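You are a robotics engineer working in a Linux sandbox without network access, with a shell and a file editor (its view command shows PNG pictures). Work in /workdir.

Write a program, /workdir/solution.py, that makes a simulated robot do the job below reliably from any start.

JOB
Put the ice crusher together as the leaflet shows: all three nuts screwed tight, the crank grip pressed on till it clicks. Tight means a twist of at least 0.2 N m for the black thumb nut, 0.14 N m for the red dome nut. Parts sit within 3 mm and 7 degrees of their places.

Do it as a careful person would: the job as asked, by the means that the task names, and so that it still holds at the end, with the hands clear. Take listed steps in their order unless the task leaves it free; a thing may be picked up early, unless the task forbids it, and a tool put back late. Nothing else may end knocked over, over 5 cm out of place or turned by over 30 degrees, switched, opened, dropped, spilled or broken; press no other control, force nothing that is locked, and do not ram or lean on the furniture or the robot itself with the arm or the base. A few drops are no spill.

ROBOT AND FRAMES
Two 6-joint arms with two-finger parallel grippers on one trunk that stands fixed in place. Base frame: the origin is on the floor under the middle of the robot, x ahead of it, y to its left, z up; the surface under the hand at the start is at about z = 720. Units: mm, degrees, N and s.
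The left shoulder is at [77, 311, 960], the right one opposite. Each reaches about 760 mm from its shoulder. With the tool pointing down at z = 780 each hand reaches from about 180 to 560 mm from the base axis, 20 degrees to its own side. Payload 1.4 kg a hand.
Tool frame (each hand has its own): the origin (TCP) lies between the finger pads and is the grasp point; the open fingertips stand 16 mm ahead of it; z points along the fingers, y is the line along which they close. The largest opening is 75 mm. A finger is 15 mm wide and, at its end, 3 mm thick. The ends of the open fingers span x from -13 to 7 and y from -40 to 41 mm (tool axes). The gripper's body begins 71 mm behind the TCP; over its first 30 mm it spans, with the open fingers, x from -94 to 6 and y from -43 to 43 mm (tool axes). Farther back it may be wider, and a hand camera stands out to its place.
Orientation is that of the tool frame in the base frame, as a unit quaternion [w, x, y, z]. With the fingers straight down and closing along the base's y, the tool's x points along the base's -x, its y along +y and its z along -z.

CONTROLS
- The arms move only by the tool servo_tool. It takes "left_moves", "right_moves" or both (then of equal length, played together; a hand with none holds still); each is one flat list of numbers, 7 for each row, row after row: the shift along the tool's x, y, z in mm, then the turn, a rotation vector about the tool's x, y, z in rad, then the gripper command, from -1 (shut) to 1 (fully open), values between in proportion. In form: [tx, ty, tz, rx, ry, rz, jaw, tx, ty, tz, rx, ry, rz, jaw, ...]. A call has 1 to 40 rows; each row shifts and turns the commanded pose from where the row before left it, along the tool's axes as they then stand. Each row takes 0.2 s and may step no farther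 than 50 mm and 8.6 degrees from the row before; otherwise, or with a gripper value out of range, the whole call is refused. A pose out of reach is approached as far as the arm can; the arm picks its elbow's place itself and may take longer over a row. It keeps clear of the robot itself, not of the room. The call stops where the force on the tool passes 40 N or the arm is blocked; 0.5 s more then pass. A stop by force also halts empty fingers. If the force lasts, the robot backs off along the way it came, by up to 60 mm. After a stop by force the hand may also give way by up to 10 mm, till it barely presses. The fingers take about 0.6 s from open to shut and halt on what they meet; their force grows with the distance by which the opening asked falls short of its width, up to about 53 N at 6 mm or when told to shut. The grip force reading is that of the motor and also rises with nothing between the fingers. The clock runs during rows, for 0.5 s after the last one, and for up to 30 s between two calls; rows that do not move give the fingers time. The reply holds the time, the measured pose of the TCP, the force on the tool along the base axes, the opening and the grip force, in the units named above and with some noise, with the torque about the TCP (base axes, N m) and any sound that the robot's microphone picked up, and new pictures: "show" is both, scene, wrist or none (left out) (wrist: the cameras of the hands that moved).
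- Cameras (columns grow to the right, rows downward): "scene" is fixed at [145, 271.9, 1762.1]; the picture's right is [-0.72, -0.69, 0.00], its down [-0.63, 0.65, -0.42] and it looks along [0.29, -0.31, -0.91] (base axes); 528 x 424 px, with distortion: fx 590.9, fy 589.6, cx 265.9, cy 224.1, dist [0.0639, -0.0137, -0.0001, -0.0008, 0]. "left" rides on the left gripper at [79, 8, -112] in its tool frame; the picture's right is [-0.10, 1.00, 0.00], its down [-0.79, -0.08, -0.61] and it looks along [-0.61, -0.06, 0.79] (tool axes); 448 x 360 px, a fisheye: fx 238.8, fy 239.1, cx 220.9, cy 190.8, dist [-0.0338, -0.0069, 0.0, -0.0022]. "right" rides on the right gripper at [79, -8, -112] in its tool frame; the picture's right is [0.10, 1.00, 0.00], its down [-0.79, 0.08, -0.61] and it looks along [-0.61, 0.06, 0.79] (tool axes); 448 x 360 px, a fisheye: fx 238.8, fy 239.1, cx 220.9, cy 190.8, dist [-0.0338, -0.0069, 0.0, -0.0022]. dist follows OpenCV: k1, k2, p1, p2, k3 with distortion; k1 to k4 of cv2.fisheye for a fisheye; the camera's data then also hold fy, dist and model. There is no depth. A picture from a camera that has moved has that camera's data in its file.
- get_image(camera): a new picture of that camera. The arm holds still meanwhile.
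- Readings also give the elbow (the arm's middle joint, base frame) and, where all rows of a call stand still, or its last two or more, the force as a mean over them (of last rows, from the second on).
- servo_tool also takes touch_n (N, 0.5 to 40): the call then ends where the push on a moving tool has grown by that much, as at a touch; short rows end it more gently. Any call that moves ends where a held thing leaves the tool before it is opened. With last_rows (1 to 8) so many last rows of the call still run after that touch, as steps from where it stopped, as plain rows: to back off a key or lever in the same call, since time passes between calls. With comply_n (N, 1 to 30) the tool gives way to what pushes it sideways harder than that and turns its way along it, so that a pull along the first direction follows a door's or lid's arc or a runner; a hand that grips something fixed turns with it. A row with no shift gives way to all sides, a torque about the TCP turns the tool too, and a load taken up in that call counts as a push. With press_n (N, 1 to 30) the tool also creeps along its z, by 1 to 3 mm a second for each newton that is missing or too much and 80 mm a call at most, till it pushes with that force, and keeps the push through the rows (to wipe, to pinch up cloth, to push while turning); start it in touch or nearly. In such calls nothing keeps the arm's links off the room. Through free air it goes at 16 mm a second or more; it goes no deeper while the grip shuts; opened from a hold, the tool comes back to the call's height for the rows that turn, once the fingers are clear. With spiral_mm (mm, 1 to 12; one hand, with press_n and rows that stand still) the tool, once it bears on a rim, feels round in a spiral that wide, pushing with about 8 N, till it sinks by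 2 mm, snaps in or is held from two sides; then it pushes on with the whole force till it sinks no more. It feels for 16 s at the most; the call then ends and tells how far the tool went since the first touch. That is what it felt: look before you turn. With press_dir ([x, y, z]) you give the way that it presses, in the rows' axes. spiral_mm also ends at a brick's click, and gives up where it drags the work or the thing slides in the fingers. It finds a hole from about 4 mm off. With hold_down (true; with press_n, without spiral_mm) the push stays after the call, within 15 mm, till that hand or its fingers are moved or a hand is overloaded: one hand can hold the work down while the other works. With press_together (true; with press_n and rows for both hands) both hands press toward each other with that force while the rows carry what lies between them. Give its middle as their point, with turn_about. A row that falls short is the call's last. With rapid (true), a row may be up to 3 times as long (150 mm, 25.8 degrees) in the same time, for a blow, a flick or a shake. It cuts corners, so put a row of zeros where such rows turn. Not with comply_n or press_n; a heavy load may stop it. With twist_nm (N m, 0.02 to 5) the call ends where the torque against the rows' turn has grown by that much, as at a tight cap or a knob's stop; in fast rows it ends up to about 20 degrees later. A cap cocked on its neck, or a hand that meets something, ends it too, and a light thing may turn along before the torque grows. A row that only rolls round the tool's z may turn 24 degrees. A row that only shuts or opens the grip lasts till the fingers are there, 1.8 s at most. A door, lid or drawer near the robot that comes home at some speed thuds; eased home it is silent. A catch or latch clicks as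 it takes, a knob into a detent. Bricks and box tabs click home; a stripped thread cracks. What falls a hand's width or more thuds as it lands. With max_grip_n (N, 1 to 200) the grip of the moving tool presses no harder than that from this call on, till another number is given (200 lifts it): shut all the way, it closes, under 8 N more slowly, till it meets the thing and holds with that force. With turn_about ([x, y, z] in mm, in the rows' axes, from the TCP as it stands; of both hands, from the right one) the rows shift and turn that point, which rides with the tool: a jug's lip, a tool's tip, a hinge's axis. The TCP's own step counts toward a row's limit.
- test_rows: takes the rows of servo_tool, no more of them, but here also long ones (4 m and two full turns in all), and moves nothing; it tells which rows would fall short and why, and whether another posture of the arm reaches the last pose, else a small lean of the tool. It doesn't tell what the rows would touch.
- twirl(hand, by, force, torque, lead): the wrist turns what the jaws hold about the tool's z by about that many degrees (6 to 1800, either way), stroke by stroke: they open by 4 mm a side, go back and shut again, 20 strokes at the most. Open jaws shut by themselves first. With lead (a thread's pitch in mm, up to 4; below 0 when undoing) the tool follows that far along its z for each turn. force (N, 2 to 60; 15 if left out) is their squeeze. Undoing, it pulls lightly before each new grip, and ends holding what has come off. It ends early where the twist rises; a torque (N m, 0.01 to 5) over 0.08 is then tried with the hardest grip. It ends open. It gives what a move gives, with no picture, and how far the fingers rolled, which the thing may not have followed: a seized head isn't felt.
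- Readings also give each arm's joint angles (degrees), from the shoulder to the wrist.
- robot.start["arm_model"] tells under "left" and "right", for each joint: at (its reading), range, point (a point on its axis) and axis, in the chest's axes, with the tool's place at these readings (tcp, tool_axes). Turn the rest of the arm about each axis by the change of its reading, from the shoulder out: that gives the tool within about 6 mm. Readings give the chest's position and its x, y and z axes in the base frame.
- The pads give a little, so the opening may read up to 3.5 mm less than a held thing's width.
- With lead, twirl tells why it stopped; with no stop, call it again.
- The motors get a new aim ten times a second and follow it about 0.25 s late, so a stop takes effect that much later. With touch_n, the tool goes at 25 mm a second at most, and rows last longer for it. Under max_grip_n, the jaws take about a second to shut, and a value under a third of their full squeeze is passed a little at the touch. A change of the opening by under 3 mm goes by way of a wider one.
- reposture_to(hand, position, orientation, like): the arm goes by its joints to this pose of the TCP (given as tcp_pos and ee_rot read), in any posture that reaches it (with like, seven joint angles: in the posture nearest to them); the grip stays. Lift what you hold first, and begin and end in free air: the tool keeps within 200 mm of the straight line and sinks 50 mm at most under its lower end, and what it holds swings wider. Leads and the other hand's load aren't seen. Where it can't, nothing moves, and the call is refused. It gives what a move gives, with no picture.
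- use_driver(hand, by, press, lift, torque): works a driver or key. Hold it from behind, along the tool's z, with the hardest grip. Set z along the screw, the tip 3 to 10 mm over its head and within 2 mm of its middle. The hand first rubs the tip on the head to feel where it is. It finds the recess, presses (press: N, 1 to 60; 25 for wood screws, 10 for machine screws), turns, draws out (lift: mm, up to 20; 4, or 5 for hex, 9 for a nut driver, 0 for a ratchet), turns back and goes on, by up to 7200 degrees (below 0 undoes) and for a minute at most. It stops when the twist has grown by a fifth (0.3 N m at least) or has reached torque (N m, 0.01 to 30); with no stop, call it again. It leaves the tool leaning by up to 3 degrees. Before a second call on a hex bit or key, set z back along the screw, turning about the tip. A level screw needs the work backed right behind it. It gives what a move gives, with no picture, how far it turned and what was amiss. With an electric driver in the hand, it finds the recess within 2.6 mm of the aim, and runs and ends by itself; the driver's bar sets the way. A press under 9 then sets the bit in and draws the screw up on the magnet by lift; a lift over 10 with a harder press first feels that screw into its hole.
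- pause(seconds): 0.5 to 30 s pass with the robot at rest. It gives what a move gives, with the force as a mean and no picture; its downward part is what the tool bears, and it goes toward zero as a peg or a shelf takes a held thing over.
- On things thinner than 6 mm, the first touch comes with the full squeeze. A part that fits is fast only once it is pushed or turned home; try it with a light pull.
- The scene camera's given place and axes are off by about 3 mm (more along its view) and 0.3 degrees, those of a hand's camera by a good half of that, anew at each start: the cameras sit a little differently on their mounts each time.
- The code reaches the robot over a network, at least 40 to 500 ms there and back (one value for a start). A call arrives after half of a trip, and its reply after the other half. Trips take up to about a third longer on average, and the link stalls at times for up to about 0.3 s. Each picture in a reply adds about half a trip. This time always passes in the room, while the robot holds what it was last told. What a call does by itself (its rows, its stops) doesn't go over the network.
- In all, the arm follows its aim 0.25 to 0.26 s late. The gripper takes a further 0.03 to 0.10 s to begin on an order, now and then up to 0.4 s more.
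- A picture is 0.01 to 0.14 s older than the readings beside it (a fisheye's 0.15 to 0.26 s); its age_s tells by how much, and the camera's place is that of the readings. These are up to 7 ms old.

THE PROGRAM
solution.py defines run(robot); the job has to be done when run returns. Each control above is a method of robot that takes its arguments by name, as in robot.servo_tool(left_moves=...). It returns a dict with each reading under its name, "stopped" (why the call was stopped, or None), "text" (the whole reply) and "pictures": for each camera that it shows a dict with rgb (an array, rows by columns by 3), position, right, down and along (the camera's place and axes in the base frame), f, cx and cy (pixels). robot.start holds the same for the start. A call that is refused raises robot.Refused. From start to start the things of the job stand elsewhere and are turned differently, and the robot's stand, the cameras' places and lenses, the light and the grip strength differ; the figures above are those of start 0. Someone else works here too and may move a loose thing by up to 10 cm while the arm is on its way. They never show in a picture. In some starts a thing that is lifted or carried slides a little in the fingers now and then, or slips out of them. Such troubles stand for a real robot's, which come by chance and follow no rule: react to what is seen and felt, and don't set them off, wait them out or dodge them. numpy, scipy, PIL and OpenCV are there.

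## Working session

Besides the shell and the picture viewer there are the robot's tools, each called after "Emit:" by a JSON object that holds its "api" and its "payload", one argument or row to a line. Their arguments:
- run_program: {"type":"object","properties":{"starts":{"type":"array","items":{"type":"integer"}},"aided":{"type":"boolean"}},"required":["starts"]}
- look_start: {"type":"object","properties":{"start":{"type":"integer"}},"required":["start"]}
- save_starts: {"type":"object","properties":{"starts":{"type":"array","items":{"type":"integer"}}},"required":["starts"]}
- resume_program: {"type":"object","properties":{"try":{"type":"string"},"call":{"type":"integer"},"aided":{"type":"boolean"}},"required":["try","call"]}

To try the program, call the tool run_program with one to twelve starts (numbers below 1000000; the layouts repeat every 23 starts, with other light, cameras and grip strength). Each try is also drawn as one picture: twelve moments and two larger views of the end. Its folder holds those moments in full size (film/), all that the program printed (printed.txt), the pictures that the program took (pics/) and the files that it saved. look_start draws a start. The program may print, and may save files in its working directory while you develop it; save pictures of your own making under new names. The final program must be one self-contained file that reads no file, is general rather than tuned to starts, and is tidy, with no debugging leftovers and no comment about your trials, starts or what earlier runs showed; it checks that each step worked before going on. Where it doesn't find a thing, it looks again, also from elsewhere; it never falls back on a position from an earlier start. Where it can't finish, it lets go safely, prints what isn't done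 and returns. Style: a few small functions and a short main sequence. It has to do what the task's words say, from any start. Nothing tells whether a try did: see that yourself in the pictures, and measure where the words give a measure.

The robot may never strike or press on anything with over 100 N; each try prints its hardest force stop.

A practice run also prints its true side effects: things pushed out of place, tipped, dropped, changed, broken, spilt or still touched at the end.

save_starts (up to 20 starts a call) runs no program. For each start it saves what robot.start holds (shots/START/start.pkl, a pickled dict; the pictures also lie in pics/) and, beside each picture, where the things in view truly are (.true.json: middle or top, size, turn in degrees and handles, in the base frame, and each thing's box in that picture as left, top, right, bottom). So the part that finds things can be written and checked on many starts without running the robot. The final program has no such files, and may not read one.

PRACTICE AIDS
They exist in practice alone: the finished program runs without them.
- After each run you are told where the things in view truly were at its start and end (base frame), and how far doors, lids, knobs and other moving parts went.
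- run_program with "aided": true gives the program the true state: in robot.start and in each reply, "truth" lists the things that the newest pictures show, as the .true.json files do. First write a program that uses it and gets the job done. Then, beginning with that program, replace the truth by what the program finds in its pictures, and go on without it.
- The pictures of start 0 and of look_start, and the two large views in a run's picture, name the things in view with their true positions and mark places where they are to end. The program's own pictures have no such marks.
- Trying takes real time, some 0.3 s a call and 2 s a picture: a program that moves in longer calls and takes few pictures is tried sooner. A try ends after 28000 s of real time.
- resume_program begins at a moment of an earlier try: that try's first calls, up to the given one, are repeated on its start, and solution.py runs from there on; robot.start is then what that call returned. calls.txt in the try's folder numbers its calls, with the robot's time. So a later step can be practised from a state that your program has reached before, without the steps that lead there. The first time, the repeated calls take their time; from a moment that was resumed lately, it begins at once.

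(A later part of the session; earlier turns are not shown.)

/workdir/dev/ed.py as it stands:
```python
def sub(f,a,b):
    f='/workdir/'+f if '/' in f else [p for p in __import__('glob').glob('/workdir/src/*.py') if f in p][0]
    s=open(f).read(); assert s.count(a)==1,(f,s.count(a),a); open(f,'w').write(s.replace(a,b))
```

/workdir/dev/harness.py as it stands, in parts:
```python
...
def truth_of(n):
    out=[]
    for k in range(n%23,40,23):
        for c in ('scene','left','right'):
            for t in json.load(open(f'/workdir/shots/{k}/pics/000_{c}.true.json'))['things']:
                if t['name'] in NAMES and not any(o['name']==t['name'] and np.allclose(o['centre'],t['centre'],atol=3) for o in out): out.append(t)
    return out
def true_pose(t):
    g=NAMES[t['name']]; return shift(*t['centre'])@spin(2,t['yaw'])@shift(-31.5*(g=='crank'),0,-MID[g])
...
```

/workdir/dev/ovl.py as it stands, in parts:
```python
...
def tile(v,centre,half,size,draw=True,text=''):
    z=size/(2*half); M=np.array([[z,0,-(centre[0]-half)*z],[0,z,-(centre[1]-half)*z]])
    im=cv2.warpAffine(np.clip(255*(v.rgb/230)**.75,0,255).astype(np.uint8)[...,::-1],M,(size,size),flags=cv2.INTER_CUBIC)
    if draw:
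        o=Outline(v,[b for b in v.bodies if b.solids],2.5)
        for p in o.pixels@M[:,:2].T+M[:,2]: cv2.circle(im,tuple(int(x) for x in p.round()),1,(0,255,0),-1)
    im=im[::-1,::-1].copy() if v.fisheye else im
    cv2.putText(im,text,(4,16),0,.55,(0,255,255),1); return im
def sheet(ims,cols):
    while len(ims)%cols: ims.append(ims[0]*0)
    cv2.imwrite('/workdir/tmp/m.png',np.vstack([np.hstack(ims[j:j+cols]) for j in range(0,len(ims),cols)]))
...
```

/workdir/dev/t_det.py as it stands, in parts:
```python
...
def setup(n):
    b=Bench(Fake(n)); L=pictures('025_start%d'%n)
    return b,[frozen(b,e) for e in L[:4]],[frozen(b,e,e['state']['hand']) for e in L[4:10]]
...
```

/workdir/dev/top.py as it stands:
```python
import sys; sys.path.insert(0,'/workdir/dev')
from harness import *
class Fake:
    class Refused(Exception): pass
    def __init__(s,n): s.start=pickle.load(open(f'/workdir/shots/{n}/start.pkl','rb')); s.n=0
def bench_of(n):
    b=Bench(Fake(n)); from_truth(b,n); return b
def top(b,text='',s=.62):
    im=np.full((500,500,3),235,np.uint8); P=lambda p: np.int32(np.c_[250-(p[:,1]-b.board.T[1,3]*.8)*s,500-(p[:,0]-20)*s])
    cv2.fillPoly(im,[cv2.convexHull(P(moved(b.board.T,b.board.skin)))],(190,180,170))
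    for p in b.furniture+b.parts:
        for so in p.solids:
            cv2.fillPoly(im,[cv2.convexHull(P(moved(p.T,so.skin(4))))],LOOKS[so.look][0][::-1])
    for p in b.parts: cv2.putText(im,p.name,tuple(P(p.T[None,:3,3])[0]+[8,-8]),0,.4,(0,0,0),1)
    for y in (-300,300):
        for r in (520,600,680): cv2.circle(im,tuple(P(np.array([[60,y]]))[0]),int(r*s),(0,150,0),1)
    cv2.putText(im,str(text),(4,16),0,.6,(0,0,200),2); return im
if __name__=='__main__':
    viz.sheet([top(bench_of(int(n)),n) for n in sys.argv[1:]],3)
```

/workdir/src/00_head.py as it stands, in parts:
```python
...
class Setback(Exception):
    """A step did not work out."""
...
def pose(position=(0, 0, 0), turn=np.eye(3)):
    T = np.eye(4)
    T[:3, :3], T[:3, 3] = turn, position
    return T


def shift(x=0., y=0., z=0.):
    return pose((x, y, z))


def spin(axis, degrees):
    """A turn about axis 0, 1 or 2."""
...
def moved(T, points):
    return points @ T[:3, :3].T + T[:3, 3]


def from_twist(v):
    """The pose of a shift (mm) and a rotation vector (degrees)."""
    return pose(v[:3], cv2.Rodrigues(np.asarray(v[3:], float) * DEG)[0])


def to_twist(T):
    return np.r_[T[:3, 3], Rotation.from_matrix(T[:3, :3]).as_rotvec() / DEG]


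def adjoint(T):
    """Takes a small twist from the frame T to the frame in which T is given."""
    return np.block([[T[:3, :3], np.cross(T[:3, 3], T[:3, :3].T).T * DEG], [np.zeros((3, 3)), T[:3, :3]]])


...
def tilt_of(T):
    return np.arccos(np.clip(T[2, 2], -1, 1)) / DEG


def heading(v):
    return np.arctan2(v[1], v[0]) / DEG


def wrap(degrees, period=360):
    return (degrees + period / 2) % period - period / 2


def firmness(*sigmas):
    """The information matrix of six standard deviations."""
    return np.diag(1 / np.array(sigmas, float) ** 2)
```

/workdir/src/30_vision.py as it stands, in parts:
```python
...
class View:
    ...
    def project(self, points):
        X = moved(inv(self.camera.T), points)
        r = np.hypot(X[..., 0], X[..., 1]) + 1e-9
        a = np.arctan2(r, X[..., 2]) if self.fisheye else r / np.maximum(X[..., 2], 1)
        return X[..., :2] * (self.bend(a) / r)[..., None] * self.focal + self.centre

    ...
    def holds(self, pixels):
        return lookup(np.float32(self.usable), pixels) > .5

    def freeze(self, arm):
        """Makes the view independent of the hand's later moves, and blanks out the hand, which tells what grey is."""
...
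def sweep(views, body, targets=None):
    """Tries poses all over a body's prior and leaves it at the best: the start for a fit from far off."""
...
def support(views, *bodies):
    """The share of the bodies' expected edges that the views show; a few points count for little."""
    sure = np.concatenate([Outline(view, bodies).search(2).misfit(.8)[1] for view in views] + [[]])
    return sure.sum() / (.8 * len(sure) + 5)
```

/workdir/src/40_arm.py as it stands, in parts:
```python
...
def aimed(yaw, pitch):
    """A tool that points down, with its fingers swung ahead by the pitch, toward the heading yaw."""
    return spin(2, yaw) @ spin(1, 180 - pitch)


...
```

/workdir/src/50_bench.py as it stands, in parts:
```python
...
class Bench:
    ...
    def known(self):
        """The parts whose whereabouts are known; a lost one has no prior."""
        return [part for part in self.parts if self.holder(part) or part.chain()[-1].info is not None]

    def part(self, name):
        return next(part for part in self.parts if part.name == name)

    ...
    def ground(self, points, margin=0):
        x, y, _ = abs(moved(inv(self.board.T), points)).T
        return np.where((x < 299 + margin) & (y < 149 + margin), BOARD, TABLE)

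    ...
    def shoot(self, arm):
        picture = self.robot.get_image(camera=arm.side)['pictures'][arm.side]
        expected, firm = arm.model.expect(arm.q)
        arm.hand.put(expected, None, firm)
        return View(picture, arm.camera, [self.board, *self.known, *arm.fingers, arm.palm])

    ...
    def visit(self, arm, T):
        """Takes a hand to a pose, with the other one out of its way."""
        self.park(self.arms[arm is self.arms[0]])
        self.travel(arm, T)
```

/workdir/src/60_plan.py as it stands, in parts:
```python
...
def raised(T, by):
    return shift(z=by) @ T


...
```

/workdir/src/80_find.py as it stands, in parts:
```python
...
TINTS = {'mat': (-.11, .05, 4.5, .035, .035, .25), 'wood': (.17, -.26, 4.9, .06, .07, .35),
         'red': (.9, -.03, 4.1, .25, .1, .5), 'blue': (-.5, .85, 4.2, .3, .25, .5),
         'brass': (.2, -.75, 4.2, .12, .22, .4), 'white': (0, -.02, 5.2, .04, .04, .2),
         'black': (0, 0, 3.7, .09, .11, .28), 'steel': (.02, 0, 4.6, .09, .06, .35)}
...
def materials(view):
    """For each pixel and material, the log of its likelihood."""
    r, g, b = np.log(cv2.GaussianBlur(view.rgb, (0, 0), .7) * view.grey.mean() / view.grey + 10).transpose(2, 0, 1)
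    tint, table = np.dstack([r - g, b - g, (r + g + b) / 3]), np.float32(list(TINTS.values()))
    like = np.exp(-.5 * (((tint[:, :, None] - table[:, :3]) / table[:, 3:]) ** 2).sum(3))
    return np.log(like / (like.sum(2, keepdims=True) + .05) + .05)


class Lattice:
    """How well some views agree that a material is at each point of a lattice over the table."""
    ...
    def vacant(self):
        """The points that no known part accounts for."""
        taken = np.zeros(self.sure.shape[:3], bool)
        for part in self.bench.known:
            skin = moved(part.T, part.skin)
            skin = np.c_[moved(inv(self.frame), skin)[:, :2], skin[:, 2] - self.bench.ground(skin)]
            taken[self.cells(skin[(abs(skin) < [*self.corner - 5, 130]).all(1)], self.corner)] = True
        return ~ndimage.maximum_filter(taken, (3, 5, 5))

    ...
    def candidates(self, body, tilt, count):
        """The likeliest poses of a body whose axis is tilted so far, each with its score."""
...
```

View /workdir/tmp/m.png

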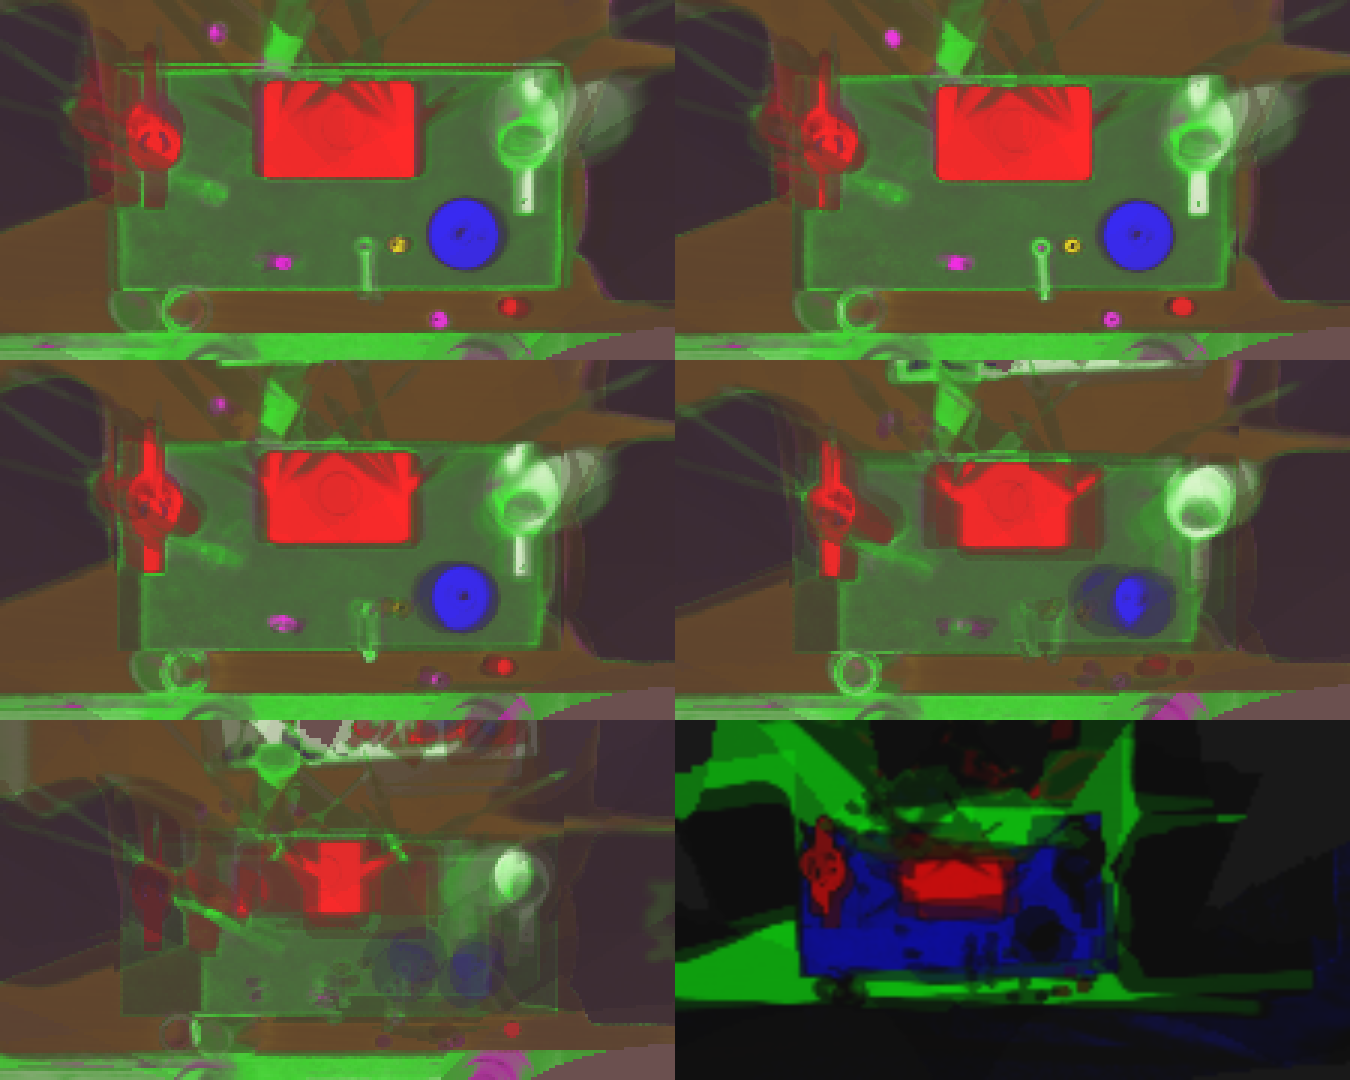

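```bash
cd /workdir; python3 - <<'E'
import sys; sys.path.insert(0,'dev')
from ed import sub
sub('80_','''                                         borderType=cv2.BORDER_CONSTANT)''','''                                         borderType=cv2.BORDER_REPLICATE)''')
sub('80_','''        self.sure = np.float32(np.exp(total / count))
''','''        self.sure = np.float32(np.exp(total / count))
        wood = ndimage.binary_opening(self.sure[0, ..., list(TINTS).index('wood')] > .5)
        table = cv2.fillConvexPoly(np.uint8(wood), cv2.convexHull(np.argwhere(wood)[:, ::-1].astype(np.int32)), 1)
        self.table = ndimage.binary_erosion(table, iterations=2)
''')
sub('80_','''        best = scores.max(0)
''','''        best = scores.max(0) * self.table
''')
E
cat >> src/80_find.py <<'E'

    def trials(self, T, part):
        """A pose, and the ways in which a part there may lean on the board's edge."""
        skin = moved(T, part.skin)
        out = moved(inv(self.frame), skin.mean(0))[:2] / [299, 149]
        axis = self.frame[:3, :3] @ np.cross(UP, np.r_[np.sign(out) * (abs(out) == abs(out).max()), 0])
        for lean in (0, 12, 24) if np.ptp(self.bench.ground(skin)) and part.name != 'stand' else (0,):
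            leant = from_twist(np.r_[skin.mean(0), lean * axis]) @ shift(*-skin.mean(0)) @ T
            points = moved(leant, part.skin)
            yield raised(leant, (self.bench.ground(points) - points[:, 2]).max())

    def verify(self, part, T):
        """Fits a part from a first guess to the nearest views; gives its support and its pose."""
        middle = moved(T, part.middle)
        views = [view for view in self.views if view.holds(view.project(middle[None]))[0]]
        views = sorted(views, key=lambda view: np.linalg.norm(view.camera.T[:3, 3] - middle))[:4]
        own = adjoint(inv(T) @ shift(*middle))
        part.put(T, None, np.linalg.inv(own @ np.diag([4, 4, 1, 3, 3, 6]) ** 2 @ own.T))
        for view in views:
            view.bodies = [self.bench.board, *self.bench.known]
        fit(views, [part], [part], (5, 3, 2))
        return support(views, part), part.local

    def find(self, part, tilts):
        """Looks for a part, with its axis at one of these tilts; tells whether it is found."""
        guesses = [guess for tilt in tilts for guess in self.candidates(part, tilt, 4)]
        least = .5 * max(score for score, _ in guesses)
        results = [(*self.verify(part, trial), score) for score, T in guesses if score >= least for trial in self.trials(T, part)]
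        self.results = results
        found, T, _ = max(results, key=lambda result: result[0] + result[2] / 2, default=(0, part.T, 0))
        self.bench.lay(part, T) if found > SURE else part.put(T)
        return found > SURE


def overview(bench):
    """Views from high up, which need nothing to be known."""
    views = []
    for arm in bench.arms:
        for turn, reach in ((15, 270), (-35, 340)):
            bench.visit(arm, arm.model.shoulder @ spin(2, turn * arm.sign) @ shift(reach, 0, 15) @ aimed(0, 0))
            view = bench.shoot(arm)
            fit([view], [arm.camera], arm.fingers, (4, 2))
            views.append(view.freeze(arm))
    return views


def find_board(bench, views):
    """Finds the board, and by it the true poses from which the views were taken."""
    bench.board.put(shift(430, 0, TABLE) @ spin(2, -90))
    T = Lattice(bench, views, (750, 380), 8).candidates(bench.board, 0, 1)[0][1]
    T = T @ spin(2, 180 * (T[:2, 1] @ T[:2, 3] < 0))
    bench.board.put(shift(*T[:2, 3], TABLE) @ pose(turn=T[:3, :3]), None, firmness(40, 40, .05, .05, .05, 8))
    hands = [view.camera.parent for view in views]
    for view in views:
        view.bodies = [bench.board]
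    for reaches in ((12, 8, 5), (8, 5, 3, 2)):
        for view, hand in zip(views, hands):
            sweep([view], hand)
        fit(views, [bench.board, *hands], None, reaches)
E
cat > dev/t_det2.py <<'E'
import sys; sys.path.insert(0,'/workdir/dev')
from t_det import *
ims=[]
for n in map(int,sys.argv[1:]):
    b,far,near=setup(n); T=truth_of(n); t=next(t for t in T if NAMES[t['name']]=='board'); t0=time.time()
    find_board(b,far)
    print(n,'%.1fs'%(time.time()-t0),(b.board.T[:2,3]-t['centre'][:2]).round(1),round(wrap(heading(b.board.T[:2,0])-t['yaw']),1),[round(support([v],b.board),2) for v in far],*[to_twist(inv(v.camera.parent.belief)@v.camera.parent.local).round() for v in far])
    ims+=[tile(v,v.centre,220,375) for v in far]
sheet(ims[:16],4)
E
python3 dev/t_det2.py 4 5 6 8 11 14 16 17 19 22 25 38
```

```text
4 2.0s [ 0.3 -1.2] 0.4 [np.float64(0.35), np.float64(0.58), np.float64(0.36), np.float64(0.56)] [ 5. -3. -3.  0.  3.  3.] [ 4.  7.  0. -0.  3.  3.] [ 2.  2. -0. -0.  1. -2.] [ 1. -7. -1.  1.  2. -2.]
5 2.1s [ 2.1 -2.5] -0.1 [np.float64(0.37), np.float64(0.67), np.float64(0.64), np.float64(0.8)] [ 0. -4. -2.  2. -2. -3.] [-0. -3.  0.  1. -2. -3.] [ 2.  7.  1. -3.  1.  4.] [ 2. -6. -1. -2.  3.  4.]
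6 1.8s [-5.2  0.5] -0.5 [np.float64(0.45), np.float64(0.53), np.float64(0.83), np.float64(0.52)] [ 1. -4. -2. -0.  3.  0.] [ 8. 12. -0. -1.  3.  0.] [ 3.  4. -1. -0.  3. -0.] [10. -9. -2.  0.  2. -2.]
8 2.2s [57.1 49.2] 1.6 [np.float64(0.46), np.float64(0.3), np.float64(0.32), np.float64(0.61)] [-2. -3.  2.  0. -0. -1.] [-5.  1.  6. -1. -1. -2.] [ 7. -3.  8. -5.  0. -1.] [-6. -6.  2.  2.  4. -1.]
11 2.0s [-4.2 -3.9] -0.6 [np.float64(0.54), np.float64(0.48), np.float64(0.55), np.float64(0.58)] [-2.  1.  5. -1.  0. -1.] [-2.  2.  2. -2.  1. -1.] [ 4.  1.  3. -2. -0. -0.] [ 1. -4. -1. -1.  1. -0.]
14 2.5s [ 0.8 -3.2] -1.2 [np.float64(0.4), np.float64(0.73), np.float64(0.53), np.float64(0.83)] [-7. -3.  1.  2. -3. -1.] [-2. -6.  1.  1. -3. -1.] [12.  6. -2.  0.  4. -2.] [  4. -11.  -3.   1.   5.  -2.]
16 1.7s [ 3.  -2.6] -0.9 [np.float64(0.42), np.float64(0.66), np.float64(0.43), np.float64(0.77)] [-3. -2. -1.  2. -2. -1.] [-3. -2.  1.  1. -1. -1.] [ 7.  1. -7.  1.  1. -0.] [-2. -2. -3.  0.  0. -1.]
17 1.5s [2.2 0.8] 0.1 [np.float64(0.49), np.float64(0.49), np.float64(0.78), np.float64(0.41)] [-0. -4. -2.  1.  3. -1.] [ 8.  6.  2. -0.  2. -1.] [-2.  2. -1. -1.  0.  2.] [ 5. -2.  1. -1. -1.  0.]
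19 1.7s [-1.  -1.7] -0.6 [np.float64(0.39), np.float64(0.41), np.float64(0.51), np.float64(0.57)] [ 2. -2.  2.  1. -0.  2.] [-1.  1. -2.  0.  1.  2.] [ 1. -0.  4. -1. -3. -2.] [-4.  4.  1. -1. -2. -2.]
22 2.2s [ 2.7 -2. ] 0.8 [np.float64(0.39), np.float64(0.59), np.float64(0.39), np.float64(0.63)] [ 3. -0. -3. -1.  0.  0.] [-2.  1. -1. -1. -0.  0.] [-4. -2. -3. -0. -3.  1.] [-4.  4. -2.  1. -2.  0.]
25 2.0s [ 2.9 -0.8] -0.0 [np.float64(0.63), np.float64(0.65), np.float64(0.42), np.float64(0.65)] [ 2. -3.  2.  0.  2. -2.] [ 1.  9.  1. -1.  4. -2.] [-0. -4.  1.  1. -2.  2.] [-3.  1. -3.  2. -1.  2.]
38 1.6s [-3.2 -0.4] -0.4 [np.float64(0.41), np.float64(0.5), np.float64(0.46), np.float64(0.51)] [-3.  1.  3.  1. -1.  2.] [-3. -7. -2. -0. -1.  1.] [ 1.  2.  3.  0. -2. -2.] [-4.  2. -0.  1. -1. -2.]
```

View /workdir/tmp/m.png

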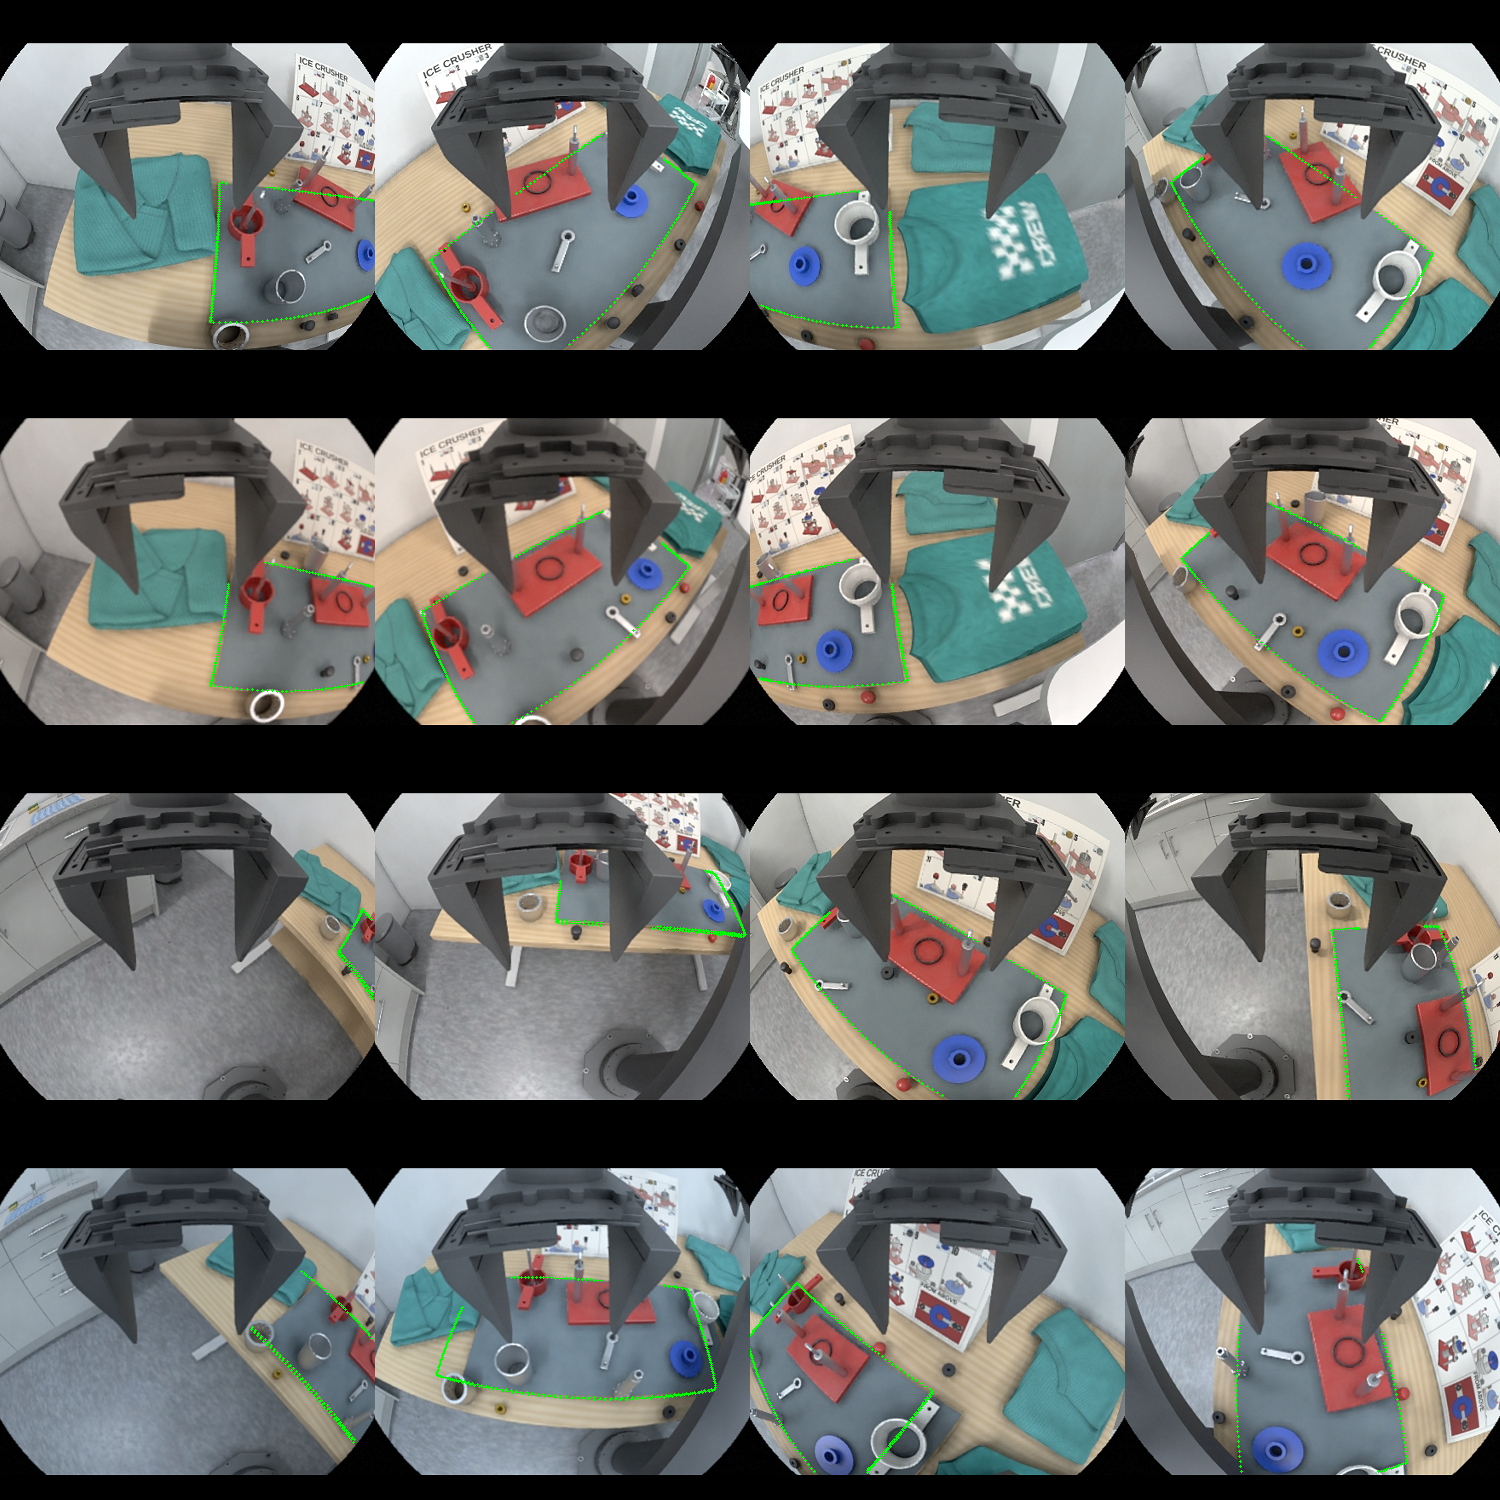

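```bash
cd /workdir; cat > dev/t_det3.py <<'E'
import sys; sys.path.insert(0,'/workdir/dev')
from t_det import *
ims=[]
for n in map(int,sys.argv[1:]):
    b,far,near=setup(n); T=truth_of(n); t=next(t for t in T if NAMES[t['name']]=='board'); t0=time.time()
    b.board.put(shift(430,0,720)@spin(2,-90)); lat=Lattice(b,far,(750,380),8)
    c=lat.candidates(b.board,0,2); print(n,[(round(s,2),(P[:2,3]-t['centre'][:2]),round(wrap(heading(P[:2,0])-t['yaw'],180))) for s,P in c])
    im=np.uint8(255*lat.sure[1][...,[0,1,2]].clip(0,1)); im[lat.table]+=20
    ims.append(cv2.resize(im.transpose(1,0,2)[::-1],(500,254)))
sheet(ims,3)
E
python3 dev/t_det3.py 4 5 6 8 11 14 16 17 19 22 25 38
```

```text
4 [(np.float64(0.26), array([14.,  8.]), 0), (np.float64(0.24), array([ 14., -72.]), 0)]
5 [(np.float64(0.2), array([-12.,  -8.]), 0), (np.float64(0.1), array([124., 160.]), -84)]
6 [(np.float64(0.19), array([11., -6.]), 3), (np.float64(0.07), array([147., -22.]), 75)]
8 [(np.float64(0.17), array([47., 42.]), 3), (np.float64(0.11), array([ -81., -102.]), 3)]
11 [(np.float64(0.2), array([  0., -16.]), 0), (np.float64(0.09), array([-144.,  144.]), 0)]
14 [(np.float64(0.15), array([-12.,  -0.]), 0), (np.float64(0.09), array([-36., 184.]), -30)]
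16 [(np.float64(0.2), array([-4.,  0.]), 0), (np.float64(0.08), array([ -92., -216.]), -36)]
17 [(np.float64(0.19), array([ 3., -6.]), 3), (np.float64(0.05), array([ -61., -214.]), 75)]
19 [(np.float64(0.21), array([ 0., -8.]), 0), (np.float64(0.1), array([  0., 232.]), 0)]
22 [(np.float64(0.17), array([-12.,  -8.]), 0), (np.float64(0.13), array([ -12., -128.]), 0)]
25 [(np.float64(0.17), array([-4.,  0.]), 0), (np.float64(0.13), array([-4., 80.]), 0)]
38 [(np.float64(0.22), array([-8.,  0.]), 0), (np.float64(0.2), array([ -8., -64.]), 0)]
```

View /workdir/tmp/m.png

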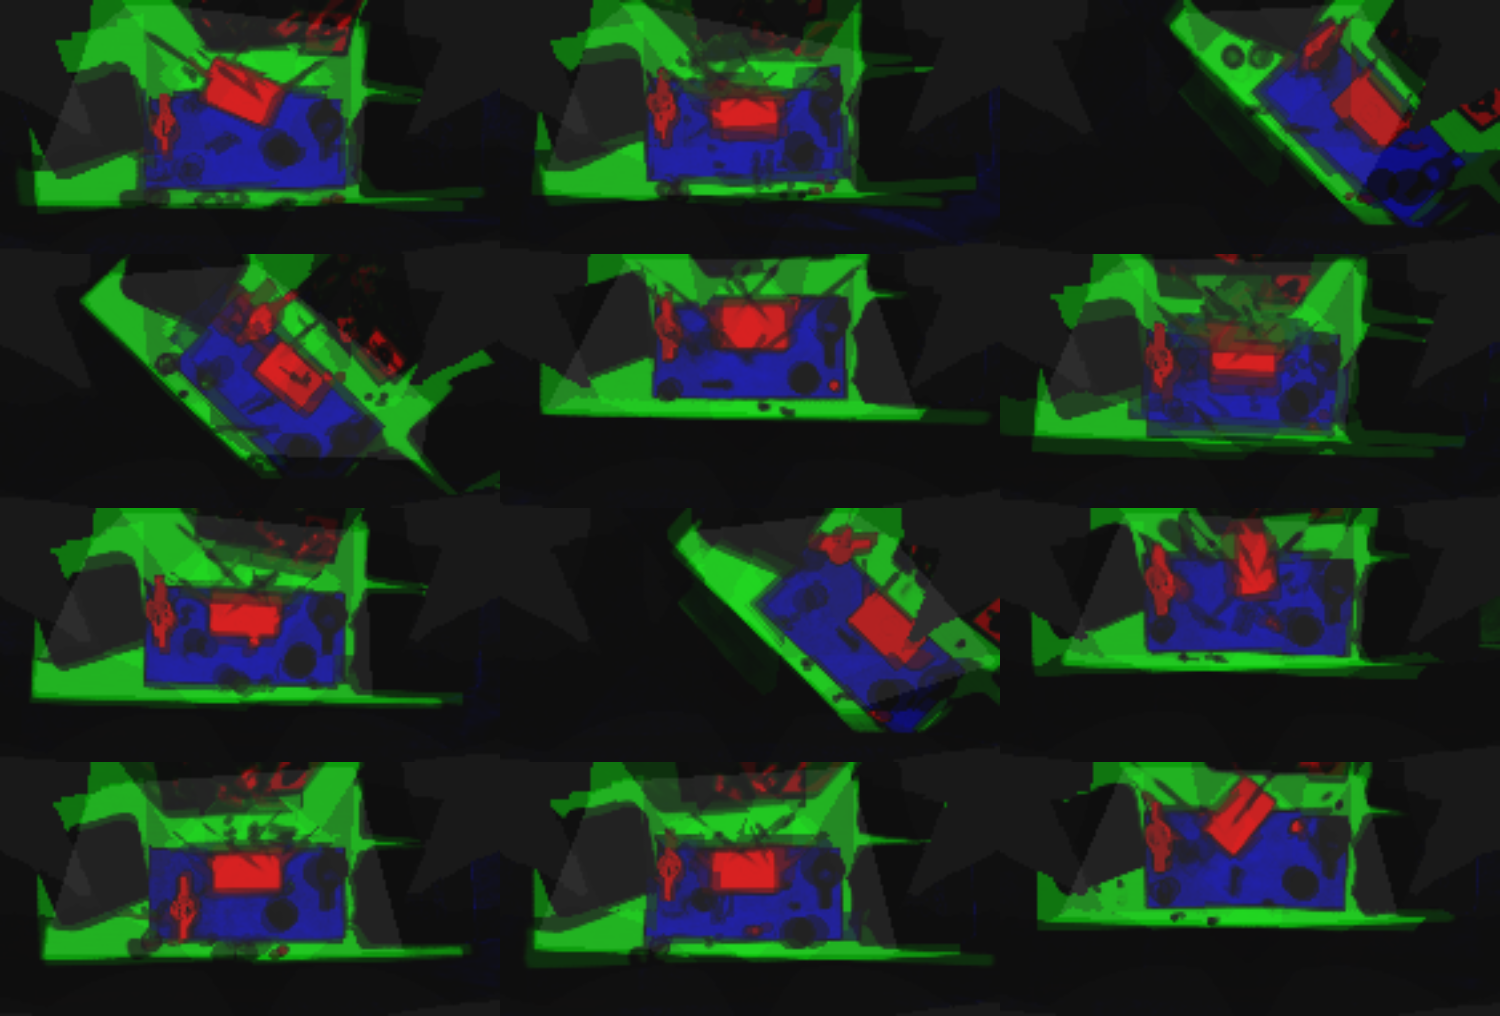

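```bash
cd /workdir; python3 - <<'E'
import sys; sys.path.insert(0,'dev')
from ed import sub
sub('80_','''around = halo[layer] * shapes[look, layer].sum() / halo[layer].sum().clip(1)''','''around = halo[layer] * min(shapes[look, layer].sum() / halo[layer].sum().clip(1), 1.)''')
sub('80_','''        wood = ndimage.binary_opening(self.sure[0, ..., list(TINTS).index('wood')] > .5)
''','''        wood = ndimage.binary_opening(self.sure[0, ..., list(TINTS).index('wood')] > .5)
        wood |= ndimage.binary_dilation(self.floor[..., 2] == BOARD, iterations=8)
''')
E
python3 dev/t_det3.py 4 5 6 8 11 14 16 17 19 22 25 38
cat > dev/t_det4.py <<'E'
import sys; sys.path.insert(0,'/workdir/dev')
from t_det import *
ORDER=['stand','housing','lid','hopper','bush','dome','grip','nut','nut','cup','ring','crank','rotor']
for n in map(int,sys.argv[1:]):
    b,far,near=setup(n); T=truth_of(n); t=next(t for t in T if NAMES[t['name']]=='board'); t0=time.time()
    find_board(b,far); G=shift(*t['centre'][:2],720)@spin(2,t['yaw'])@inv(b.board.T)
    print('==',n,'board',(b.board.T[:2,3]-t['centre'][:2]).round(),round(wrap(heading(b.board.T[:2,0])-t['yaw']),1))
    for x in [b.board]+[v.camera.parent for v in far]: x.local=G@x.local
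    lat=Lattice(b,far+near)
    for name in ORDER:
        p=next(p for p in b.parts if p.name==name and p.info is None and not hasattr(p,'tried')); p.tried=1
        ok=lat.find(p,(0,90,180) if name=='nut' else (0,)); ts=[t for t in T if NAMES[t['name']]==p.name]
        err=lambda P: min((np.linalg.norm(moved(P,[31.5*(name=='crank'),0,MID[name]])-t['centre']),t['tilt'],t['yaw']) for t in ts)
        e=err(p.T); good=[r for r in lat.results if err(r[1])[0]<8 and abs(tilt_of(r[1])-err(r[1])[1])<30]; bad=[r for r in lat.results if not any(r is g for g in good)]
        f=lambda rs: '%.2f/%.2f'%max([(r[0],r[2]) for r in rs],key=lambda r:r[0]+r[1]/2) if rs else '-'
        flag=not ok or e[0]>5 or abs(tilt_of(p.T)-e[1])>8
        if flag or os.environ.get('ALL') or bad and good and max(r[0]+r[2]/2 for r in bad)>max(r[0]+r[2]/2 for r in good)-.12: print('  ','!!' if flag else '  ',name,ok,'err %.0f tilt %.0f/%d'%(e[0],tilt_of(p.T),e[1]),'good',f(good),'bad',f(bad),len(lat.results))
    print('   %.0fs'%(time.time()-t0))
E
ALL=1 python3 dev/t_det4.py 5 4
```

```text
4 [(np.float64(0.31), array([14., -0.]), 0), (np.float64(0.19), array([158.,  80.]), -90)]
5 [(np.float64(0.25), array([-12.,  -8.]), 0), (np.float64(0.16), array([124., 160.]), -84)]
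6 [(np.float64(0.24), array([11., -6.]), 3), (np.float64(0.15), array([147., -38.]), 75)]
8 [(np.float64(0.22), array([47., 42.]), 3), (np.float64(0.06), array([295., 562.]), -39)]
11 [(np.float64(0.24), array([  0., -16.]), 0), (np.float64(0.14), array([-288.,   48.]), 84)]
14 [(np.float64(0.2), array([-12.,  -0.]), 0), (np.float64(0.06), array([-140.,  624.]), 84)]
16 [(np.float64(0.24), array([-4.,  0.]), 0), (np.float64(0.06), array([244., 472.]), -6)]
17 [(np.float64(0.23), array([ 3., -6.]), 3), (np.float64(0.05), array([163., 666.]), 39)]
19 [(np.float64(0.26), array([-8., -8.]), 0), (np.float64(0.17), array([160.,  80.]), -90)]
22 [(np.float64(0.22), array([-12.,  -8.]), 0), (np.float64(0.15), array([-12., 208.]), 0)]
25 [(np.float64(0.22), array([-4.,  0.]), 0), (np.float64(0.13), array([140., 160.]), -84)]
38 [(np.float64(0.26), array([-8.,  0.]), 0), (np.float64(0.0), array([-472.,  736.]), -90)]
== 5 board [ 2. -2.] -0.1
      stand True err 1 tilt 0/0 good 0.62/0.63 bad - 1
      housing True err 1 tilt 0/0 good 0.53/0.35 bad - 1
      lid True err 1 tilt 0/0 good 0.86/0.67 bad - 1
      hopper True err 1 tilt 0/0 good 0.93/0.19 bad - 1
      bush True err 1 tilt 0/0 good 0.83/0.49 bad - 1
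      dome True err 1 tilt 0/0 good 0.72/0.45 bad - 1
      grip True err 1 tilt 0/0 good 0.82/0.34 bad 0.33/0.28 3
      nut True err 1 tilt 179/180 good 0.77/0.32 bad 0.74/0.26 6
      nut True err 1 tilt 0/0 good 0.72/0.21 bad 0.66/0.27 3
      cup True err 4 tilt 15/12 good 0.41/0.15 bad 0.13/0.15 6
   !! ring False err 245 tilt 30/10 good - bad 0.11/0.08 8
   !! crank False err 271 tilt 0/0 good - bad 0.15/0.26 4
      rotor True err 4 tilt 0/0 good 0.35/0.15 bad 0.11/0.24 2
   16s
== 4 board [ 0. -1.] 0.4
      stand True err 1 tilt 0/0 good 0.74/0.62 bad - 1
      housing True err 1 tilt 0/0 good 0.58/0.45 bad - 1
      lid True err 1 tilt 0/0 good 0.86/0.68 bad - 1
      hopper True err 1 tilt 0/0 good 0.81/0.22 bad - 1
      bush True err 1 tilt 0/0 good 0.87/0.42 bad - 1
      dome True err 1 tilt 0/0 good 0.64/0.49 bad - 1
      grip True err 2 tilt 0/0 good 0.73/0.41 bad 0.33/0.30 3
      nut True err 1 tilt 0/0 good 0.70/0.43 bad 0.57/0.48 8
      nut True err 1 tilt 90/90 good 0.62/0.46 bad 0.38/0.32 5
      cup True err 4 tilt 0/0 good 0.73/0.09 bad 0.42/0.09 6
      ring True err 3 tilt 10/11 good 0.62/0.13 bad 0.09/0.10 6
   !! crank False err 155 tilt 13/0 good - bad 0.12/0.24 6
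      rotor True err 3 tilt 0/0 good 0.54/0.24 bad 0.09/0.21 2
   17s
```

```bash
cd /workdir; python3 - <<'E'
import sys; sys.path.insert(0,'dev')
from ed import sub
sub('80_','''    return np.log(like / (like.sum(2, keepdims=True) + .05) + .05)''','''    ground = like[..., :2].sum(2, keepdims=True)
    return np.log(like / (ground + like * (np.arange(len(TINTS)) > 1) + .1) + .05)''')
sub('80_','''        return ~ndimage.maximum_filter(taken, (3, 5, 5))''','''        return self.table & ~ndimage.maximum_filter(taken, (3, 5, 5))''')
sub('80_','''        best = scores.max(0) * self.table
''','''        best = scores.max(0)
''')
sub('80_','''        self.table = ndimage.binary_erosion(table, iterations=2)
''','''        self.table = table > 0
''')
sub('80_','''    T = Lattice(bench, views, (750, 380), 8).candidates(bench.board, 0, 1)[0][1]
    T = T @ spin(2, 180 * (T[:2, 1] @ T[:2, 3] < 0))
    bench.board.put(shift(*T[:2, 3], TABLE) @ pose(turn=T[:3, :3]), None, firmness(40, 40, .05, .05, .05, 8))
    hands = [view.camera.parent for view in views]
    for view in views:
        view.bodies = [bench.board]
    for reaches in ((12, 8, 5), (8, 5, 3, 2)):
        for view, hand in zip(views, hands):
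            sweep([view], hand)
        fit(views, [bench.board, *hands], None, reaches)
''','''    T = Lattice(bench, views, (750, 380), 8).candidates(bench.board, 0, 1)[0][1]
    T = pose((*T[:2, 3], TABLE), T[:3, :3]) @ spin(2, 180 * (T[:2, 1] @ T[:2, 3] < 0))
    free, results = [bench.board] + [view.camera.parent for view in views], []
    for along in (0, -35, 35, -70, 70):
        bench.board.put(T @ shift(along), None, firmness(40, 40, .05, .05, .05, 8))
        for view, hand in zip(views, free[1:]):
            view.bodies, hand.local = [bench.board], hand.belief
        for reaches in ((12, 8, 5), (8, 5, 3, 2)):
            for view, hand in zip(views, free[1:]):
                sweep([view], hand)
            fit(views, free, None, reaches)
        results.append((support(views, bench.board), [body.local for body in free]))
    found, poses = max(results, key=lambda result: result[0])
    for body, local in zip(free, poses):
        body.local = local
    if found < .3:
        raise Setback('the board is nowhere to be seen')
    return [round(r[0], 2) for r in results]
''')
sub('dev/t_det4.py','''    find_board(b,far); G=''','''    print(find_board(b,far)); G=''')
E
(python3 dev/t_det4.py 4 5 6 8 11 14 > tmp/a.txt &  python3 dev/t_det4.py 16 17 19 22 25 38 > tmp/b.txt; wait); cat tmp/a.txt tmp/b.txt | sed 's/np.float64//g'
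```

```text
[(0.48), (0.48), (0.44), (0.32), (0.42)]
== 4 board [ 0. -1.] 0.4
      nut True err 1 tilt 0/0 good 0.70/0.44 bad 0.57/0.49 8
   !! cup True err 122 tilt 7/0 good - bad 0.41/0.23 3
   !! ring False err 291 tilt 3/11 good - bad 0.09/0.10 6
   20s
[(0.66), (0.61), (0.59), (0.45), (0.57)]
== 5 board [ 2. -2.] -0.1
      nut True err 1 tilt 179/180 good 0.77/0.37 bad 0.74/0.31 12
      cup True err 4 tilt 15/12 good 0.41/0.15 bad 0.28/0.19 8
   !! rotor False err 417 tilt 3/0 good - bad 0.11/0.32 4
   24s
[(0.42), (0.37), (0.47), (0.37), (0.47)]
== 6 board [82. 83.] -1.1
   !! dome True err 430 tilt 0/0 good - bad 0.27/0.14 6
   !! grip True err 274 tilt 0/0 good - bad 0.29/0.19 4
   !! nut True err 182 tilt 92/0 good - bad 0.23/0.16 5
   !! nut True err 216 tilt 90/0 good - bad 0.20/0.16 5
   !! ring True err 427 tilt 0/0 good - bad 0.20/0.09 8
   !! crank True err 346 tilt 0/0 good - bad 0.30/0.22 6
   !! rotor True err 254 tilt 0/0 good - bad 0.17/0.14 6
   23s
[(0.39), (0.37), (0.46), (0.33), (0.46)]
== 8 board [-1.  1.] 0.4
   !! grip True err 309 tilt 0/0 good - bad 0.42/0.25 4
      nut True err 1 tilt 0/0 good 0.63/0.40 bad 0.52/0.46 8
   !! nut True err 305 tilt 89/0 good - bad 0.39/0.24 12
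   !! cup True err 5 tilt 0/0 good 0.85/0.16 bad 0.15/0.12 10
   25s
[(0.55), (0.55), (0.51), (0.42), (0.43)]
== 11 board [-4. -4.] -0.5
      nut True err 2 tilt 0/0 good 0.67/0.17 bad 0.56/0.20 9
   !! cup True err 142 tilt 3/0 good - bad 0.24/0.16 8
   !! ring False err 545 tilt 16/0 good - bad 0.11/0.11 8
   23s
[(0.66), (0.66), (0.51), (0.49), (0.49)]
== 14 board [ 2. -2.] -1.2
      nut True err 2 tilt 89/90 good 0.55/0.17 bad 0.45/0.15 18
   23s
[(0.61), (0.6), (0.54), (0.42), (0.46)]
== 16 board [ 3. -3.] -0.9
   !! rotor False err 346 tilt 4/0 good - bad 0.08/0.36 5
   22s
[(0.58), (0.48), (0.57), (0.48), (0.56)]
== 17 board [2. 1.] 0.1
   !! dome True err 2 tilt 11/0 good 0.37/0.21 bad 0.21/0.32 6
      nut True err 1 tilt 0/0 good 0.80/0.23 bad 0.66/0.28 15
   !! cup True err 147 tilt 31/0 good - bad 0.19/0.12 12
   !! ring False err 584 tilt 24/0 good - bad 0.04/0.18 12
   !! rotor False err 282 tilt 1/0 good - bad 0.09/0.31 5
   21s
[(0.49), (0.45), (0.46), (0.38), (0.45)]
== 19 board [-3. -2.] -0.1
   21s
[(0.53), (0.53), (0.49), (0.41), (0.38)]
== 22 board [ 3. -2.] 0.8
      nut True err 1 tilt 0/0 good 0.72/0.23 bad 0.60/0.29 10
      nut True err 1 tilt 0/0 good 0.68/0.21 bad 0.55/0.27 10
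   !! cup True err 260 tilt 7/15 good - bad 0.38/0.14 8
   !! ring True err 270 tilt 6/12 good - bad 0.19/0.12 8
   !! rotor False err 529 tilt 4/0 good - bad 0.09/0.35 5
   28s
[(0.61), (0.57), (0.58), (0.43), (0.53)]
== 25 board [ 3. -1.] -0.0
      nut True err 1 tilt 0/0 good 0.80/0.46 bad 0.69/0.46 6
      nut True err 1 tilt 0/0 good 0.83/0.39 bad 0.69/0.46 3
   24s
[(0.48), (0.43), (0.44), (0.37), (0.45)]
== 38 board [-3. -0.] -0.4
      nut True err 2 tilt 1/0 good 0.69/0.39 bad 0.58/0.45 7
      nut True err 2 tilt 0/0 good 0.66/0.19 bad 0.56/0.25 7
   !! cup True err 116 tilt 0/0 good - bad 0.28/0.16 6
   !! ring False err 538 tilt 24/0 good - bad 0.12/0.11 8
   !! rotor False err 642 tilt 8/0 good - bad 0.09/0.38 4
   22s
```

```bash
cd /workdir; cat > dev/t_det5.py <<'E'
import sys; sys.path.insert(0,'/workdir/dev')
from t_det import *
ims=[]
for n in map(int,sys.argv[1:]):
    b,far,near=setup(n); T=truth_of(n); t=next(t for t in T if NAMES[t['name']]=='board')
    b.board.put(shift(*t['centre'][:2],720)@spin(2,t['yaw']),None,FLAT)
    for v in far:
        v.bodies=[b.board]; sweep([v],v.camera.parent); fit([v],[v.camera.parent],None,(8,5,3,2))
    lat=Lattice(b,far+near); row=[]
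    for name in ['stand','housing','lid','hopper','bush','dome','grip','nut','nut','cup','ring','crank','rotor']:
        p=next(p for p in b.parts if p.name==name and p.info is None); t=next(t for t in T if NAMES[t['name']]==name and not t.get('u')); t['u']=1
        if name in('cup','ring','crank','rotor','grip'):
            c=lat.candidates(p,0,30); d=[np.linalg.norm(moved(P,[31.5*(name=='crank'),0,0])[:2]-t['centre'][:2]) for s,P in c]; k=np.argmin(d)
            row.append('%s #%d d%.0f %.2f/%.2f t%d'%(name,k,d[k],c[k][0],c[0][0],t['tilt']))
        if name=='cup': vac=lat.vacant()
        p.put(true_pose(t),None,FLAT)
    print(n,*row,sep=' | ')
    ims+=[cv2.resize(np.uint8(255*(lat.sure[k][...,c]*(.5+.5*vac[k]))).T[::-1],(500,267)) for k,c in ((1,0),(7,7),(11,7))]
sheet(ims[:15],3)
E
python3 dev/t_det5.py 6 8 17 22 38 4 5 11 14 16 19 25
```

```text
6 | grip #1 d3 0.23/0.42 t0 | cup #0 d3 0.17/0.17 t0 | ring #3 d6 0.12/0.15 t0 | crank #1 d1 0.32/0.33 t0 | rotor #0 d3 0.26/0.26 t0
8 | grip #7 d5 0.16/0.37 t0 | cup #2 d2 0.16/0.18 t0 | ring #0 d14 0.19/0.19 t11 | crank #1 d5 0.34/0.35 t0 | rotor #2 d3 0.21/0.28 t0
17 | grip #1 d4 0.27/0.30 t0 | cup #7 d9 0.09/0.14 t0 | ring #1 d5 0.16/0.18 t0 | crank #0 d3 0.37/0.37 t0 | rotor #16 d57 0.09/0.30 t0
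22 | grip #0 d4 0.28/0.28 t0 | cup #7 d9 0.10/0.14 t15 | ring #0 d3 0.19/0.19 t12 | crank #0 d4 0.40/0.40 t14 | rotor #5 d6 0.15/0.34 t0
38 | grip #1 d4 0.22/0.31 t0 | cup #5 d2 0.11/0.16 t0 | ring #0 d4 0.20/0.20 t0 | crank #3 d1 0.37/0.38 t0 | rotor #14 d83 0.10/0.37 t0
4 | grip #0 d3 0.39/0.39 t0 | cup #2 d3 0.11/0.23 t0 | ring #0 d3 0.29/0.29 t11 | crank #1 d2 0.33/0.34 t0 | rotor #1 d1 0.25/0.29 t0
5 | grip #0 d1 0.40/0.40 t0 | cup #1 d19 0.15/0.21 t12 | ring #0 d1 0.27/0.27 t10 | crank #1 d1 0.32/0.36 t0 | rotor #2 d3 0.16/0.32 t0
11 | grip #2 d2 0.21/0.23 t0 | cup #4 d2 0.11/0.16 t0 | ring #0 d3 0.21/0.21 t0 | crank #1 d5 0.37/0.38 t0 | rotor #1 d1 0.22/0.36 t0
14 | grip #1 d1 0.24/0.31 t0 | cup #0 d8 0.18/0.18 t0 | ring #0 d1 0.21/0.21 t0 | crank #1 d2 0.35/0.37 t0 | rotor #3 d3 0.16/0.28 t0
16 | grip #1 d2 0.36/0.37 t0 | cup #3 d1 0.11/0.12 t0 | ring #0 d1 0.13/0.13 t0 | crank #0 d1 0.42/0.42 t28 | rotor #10 d8 0.12/0.35 t0
19 | grip #2 d3 0.25/0.28 t0 | cup #0 d3 0.17/0.17 t0 | ring #0 d1 0.28/0.28 t0 | crank #0 d1 0.38/0.38 t0 | rotor #1 d3 0.23/0.35 t0
25 | grip #2 d6 0.20/0.33 t0 | cup #1 d3 0.12/0.25 t0 | ring #0 d1 0.29/0.29 t10 | crank #0 d2 0.40/0.40 t0 | rotor #1 d1 0.22/0.34 t0
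```

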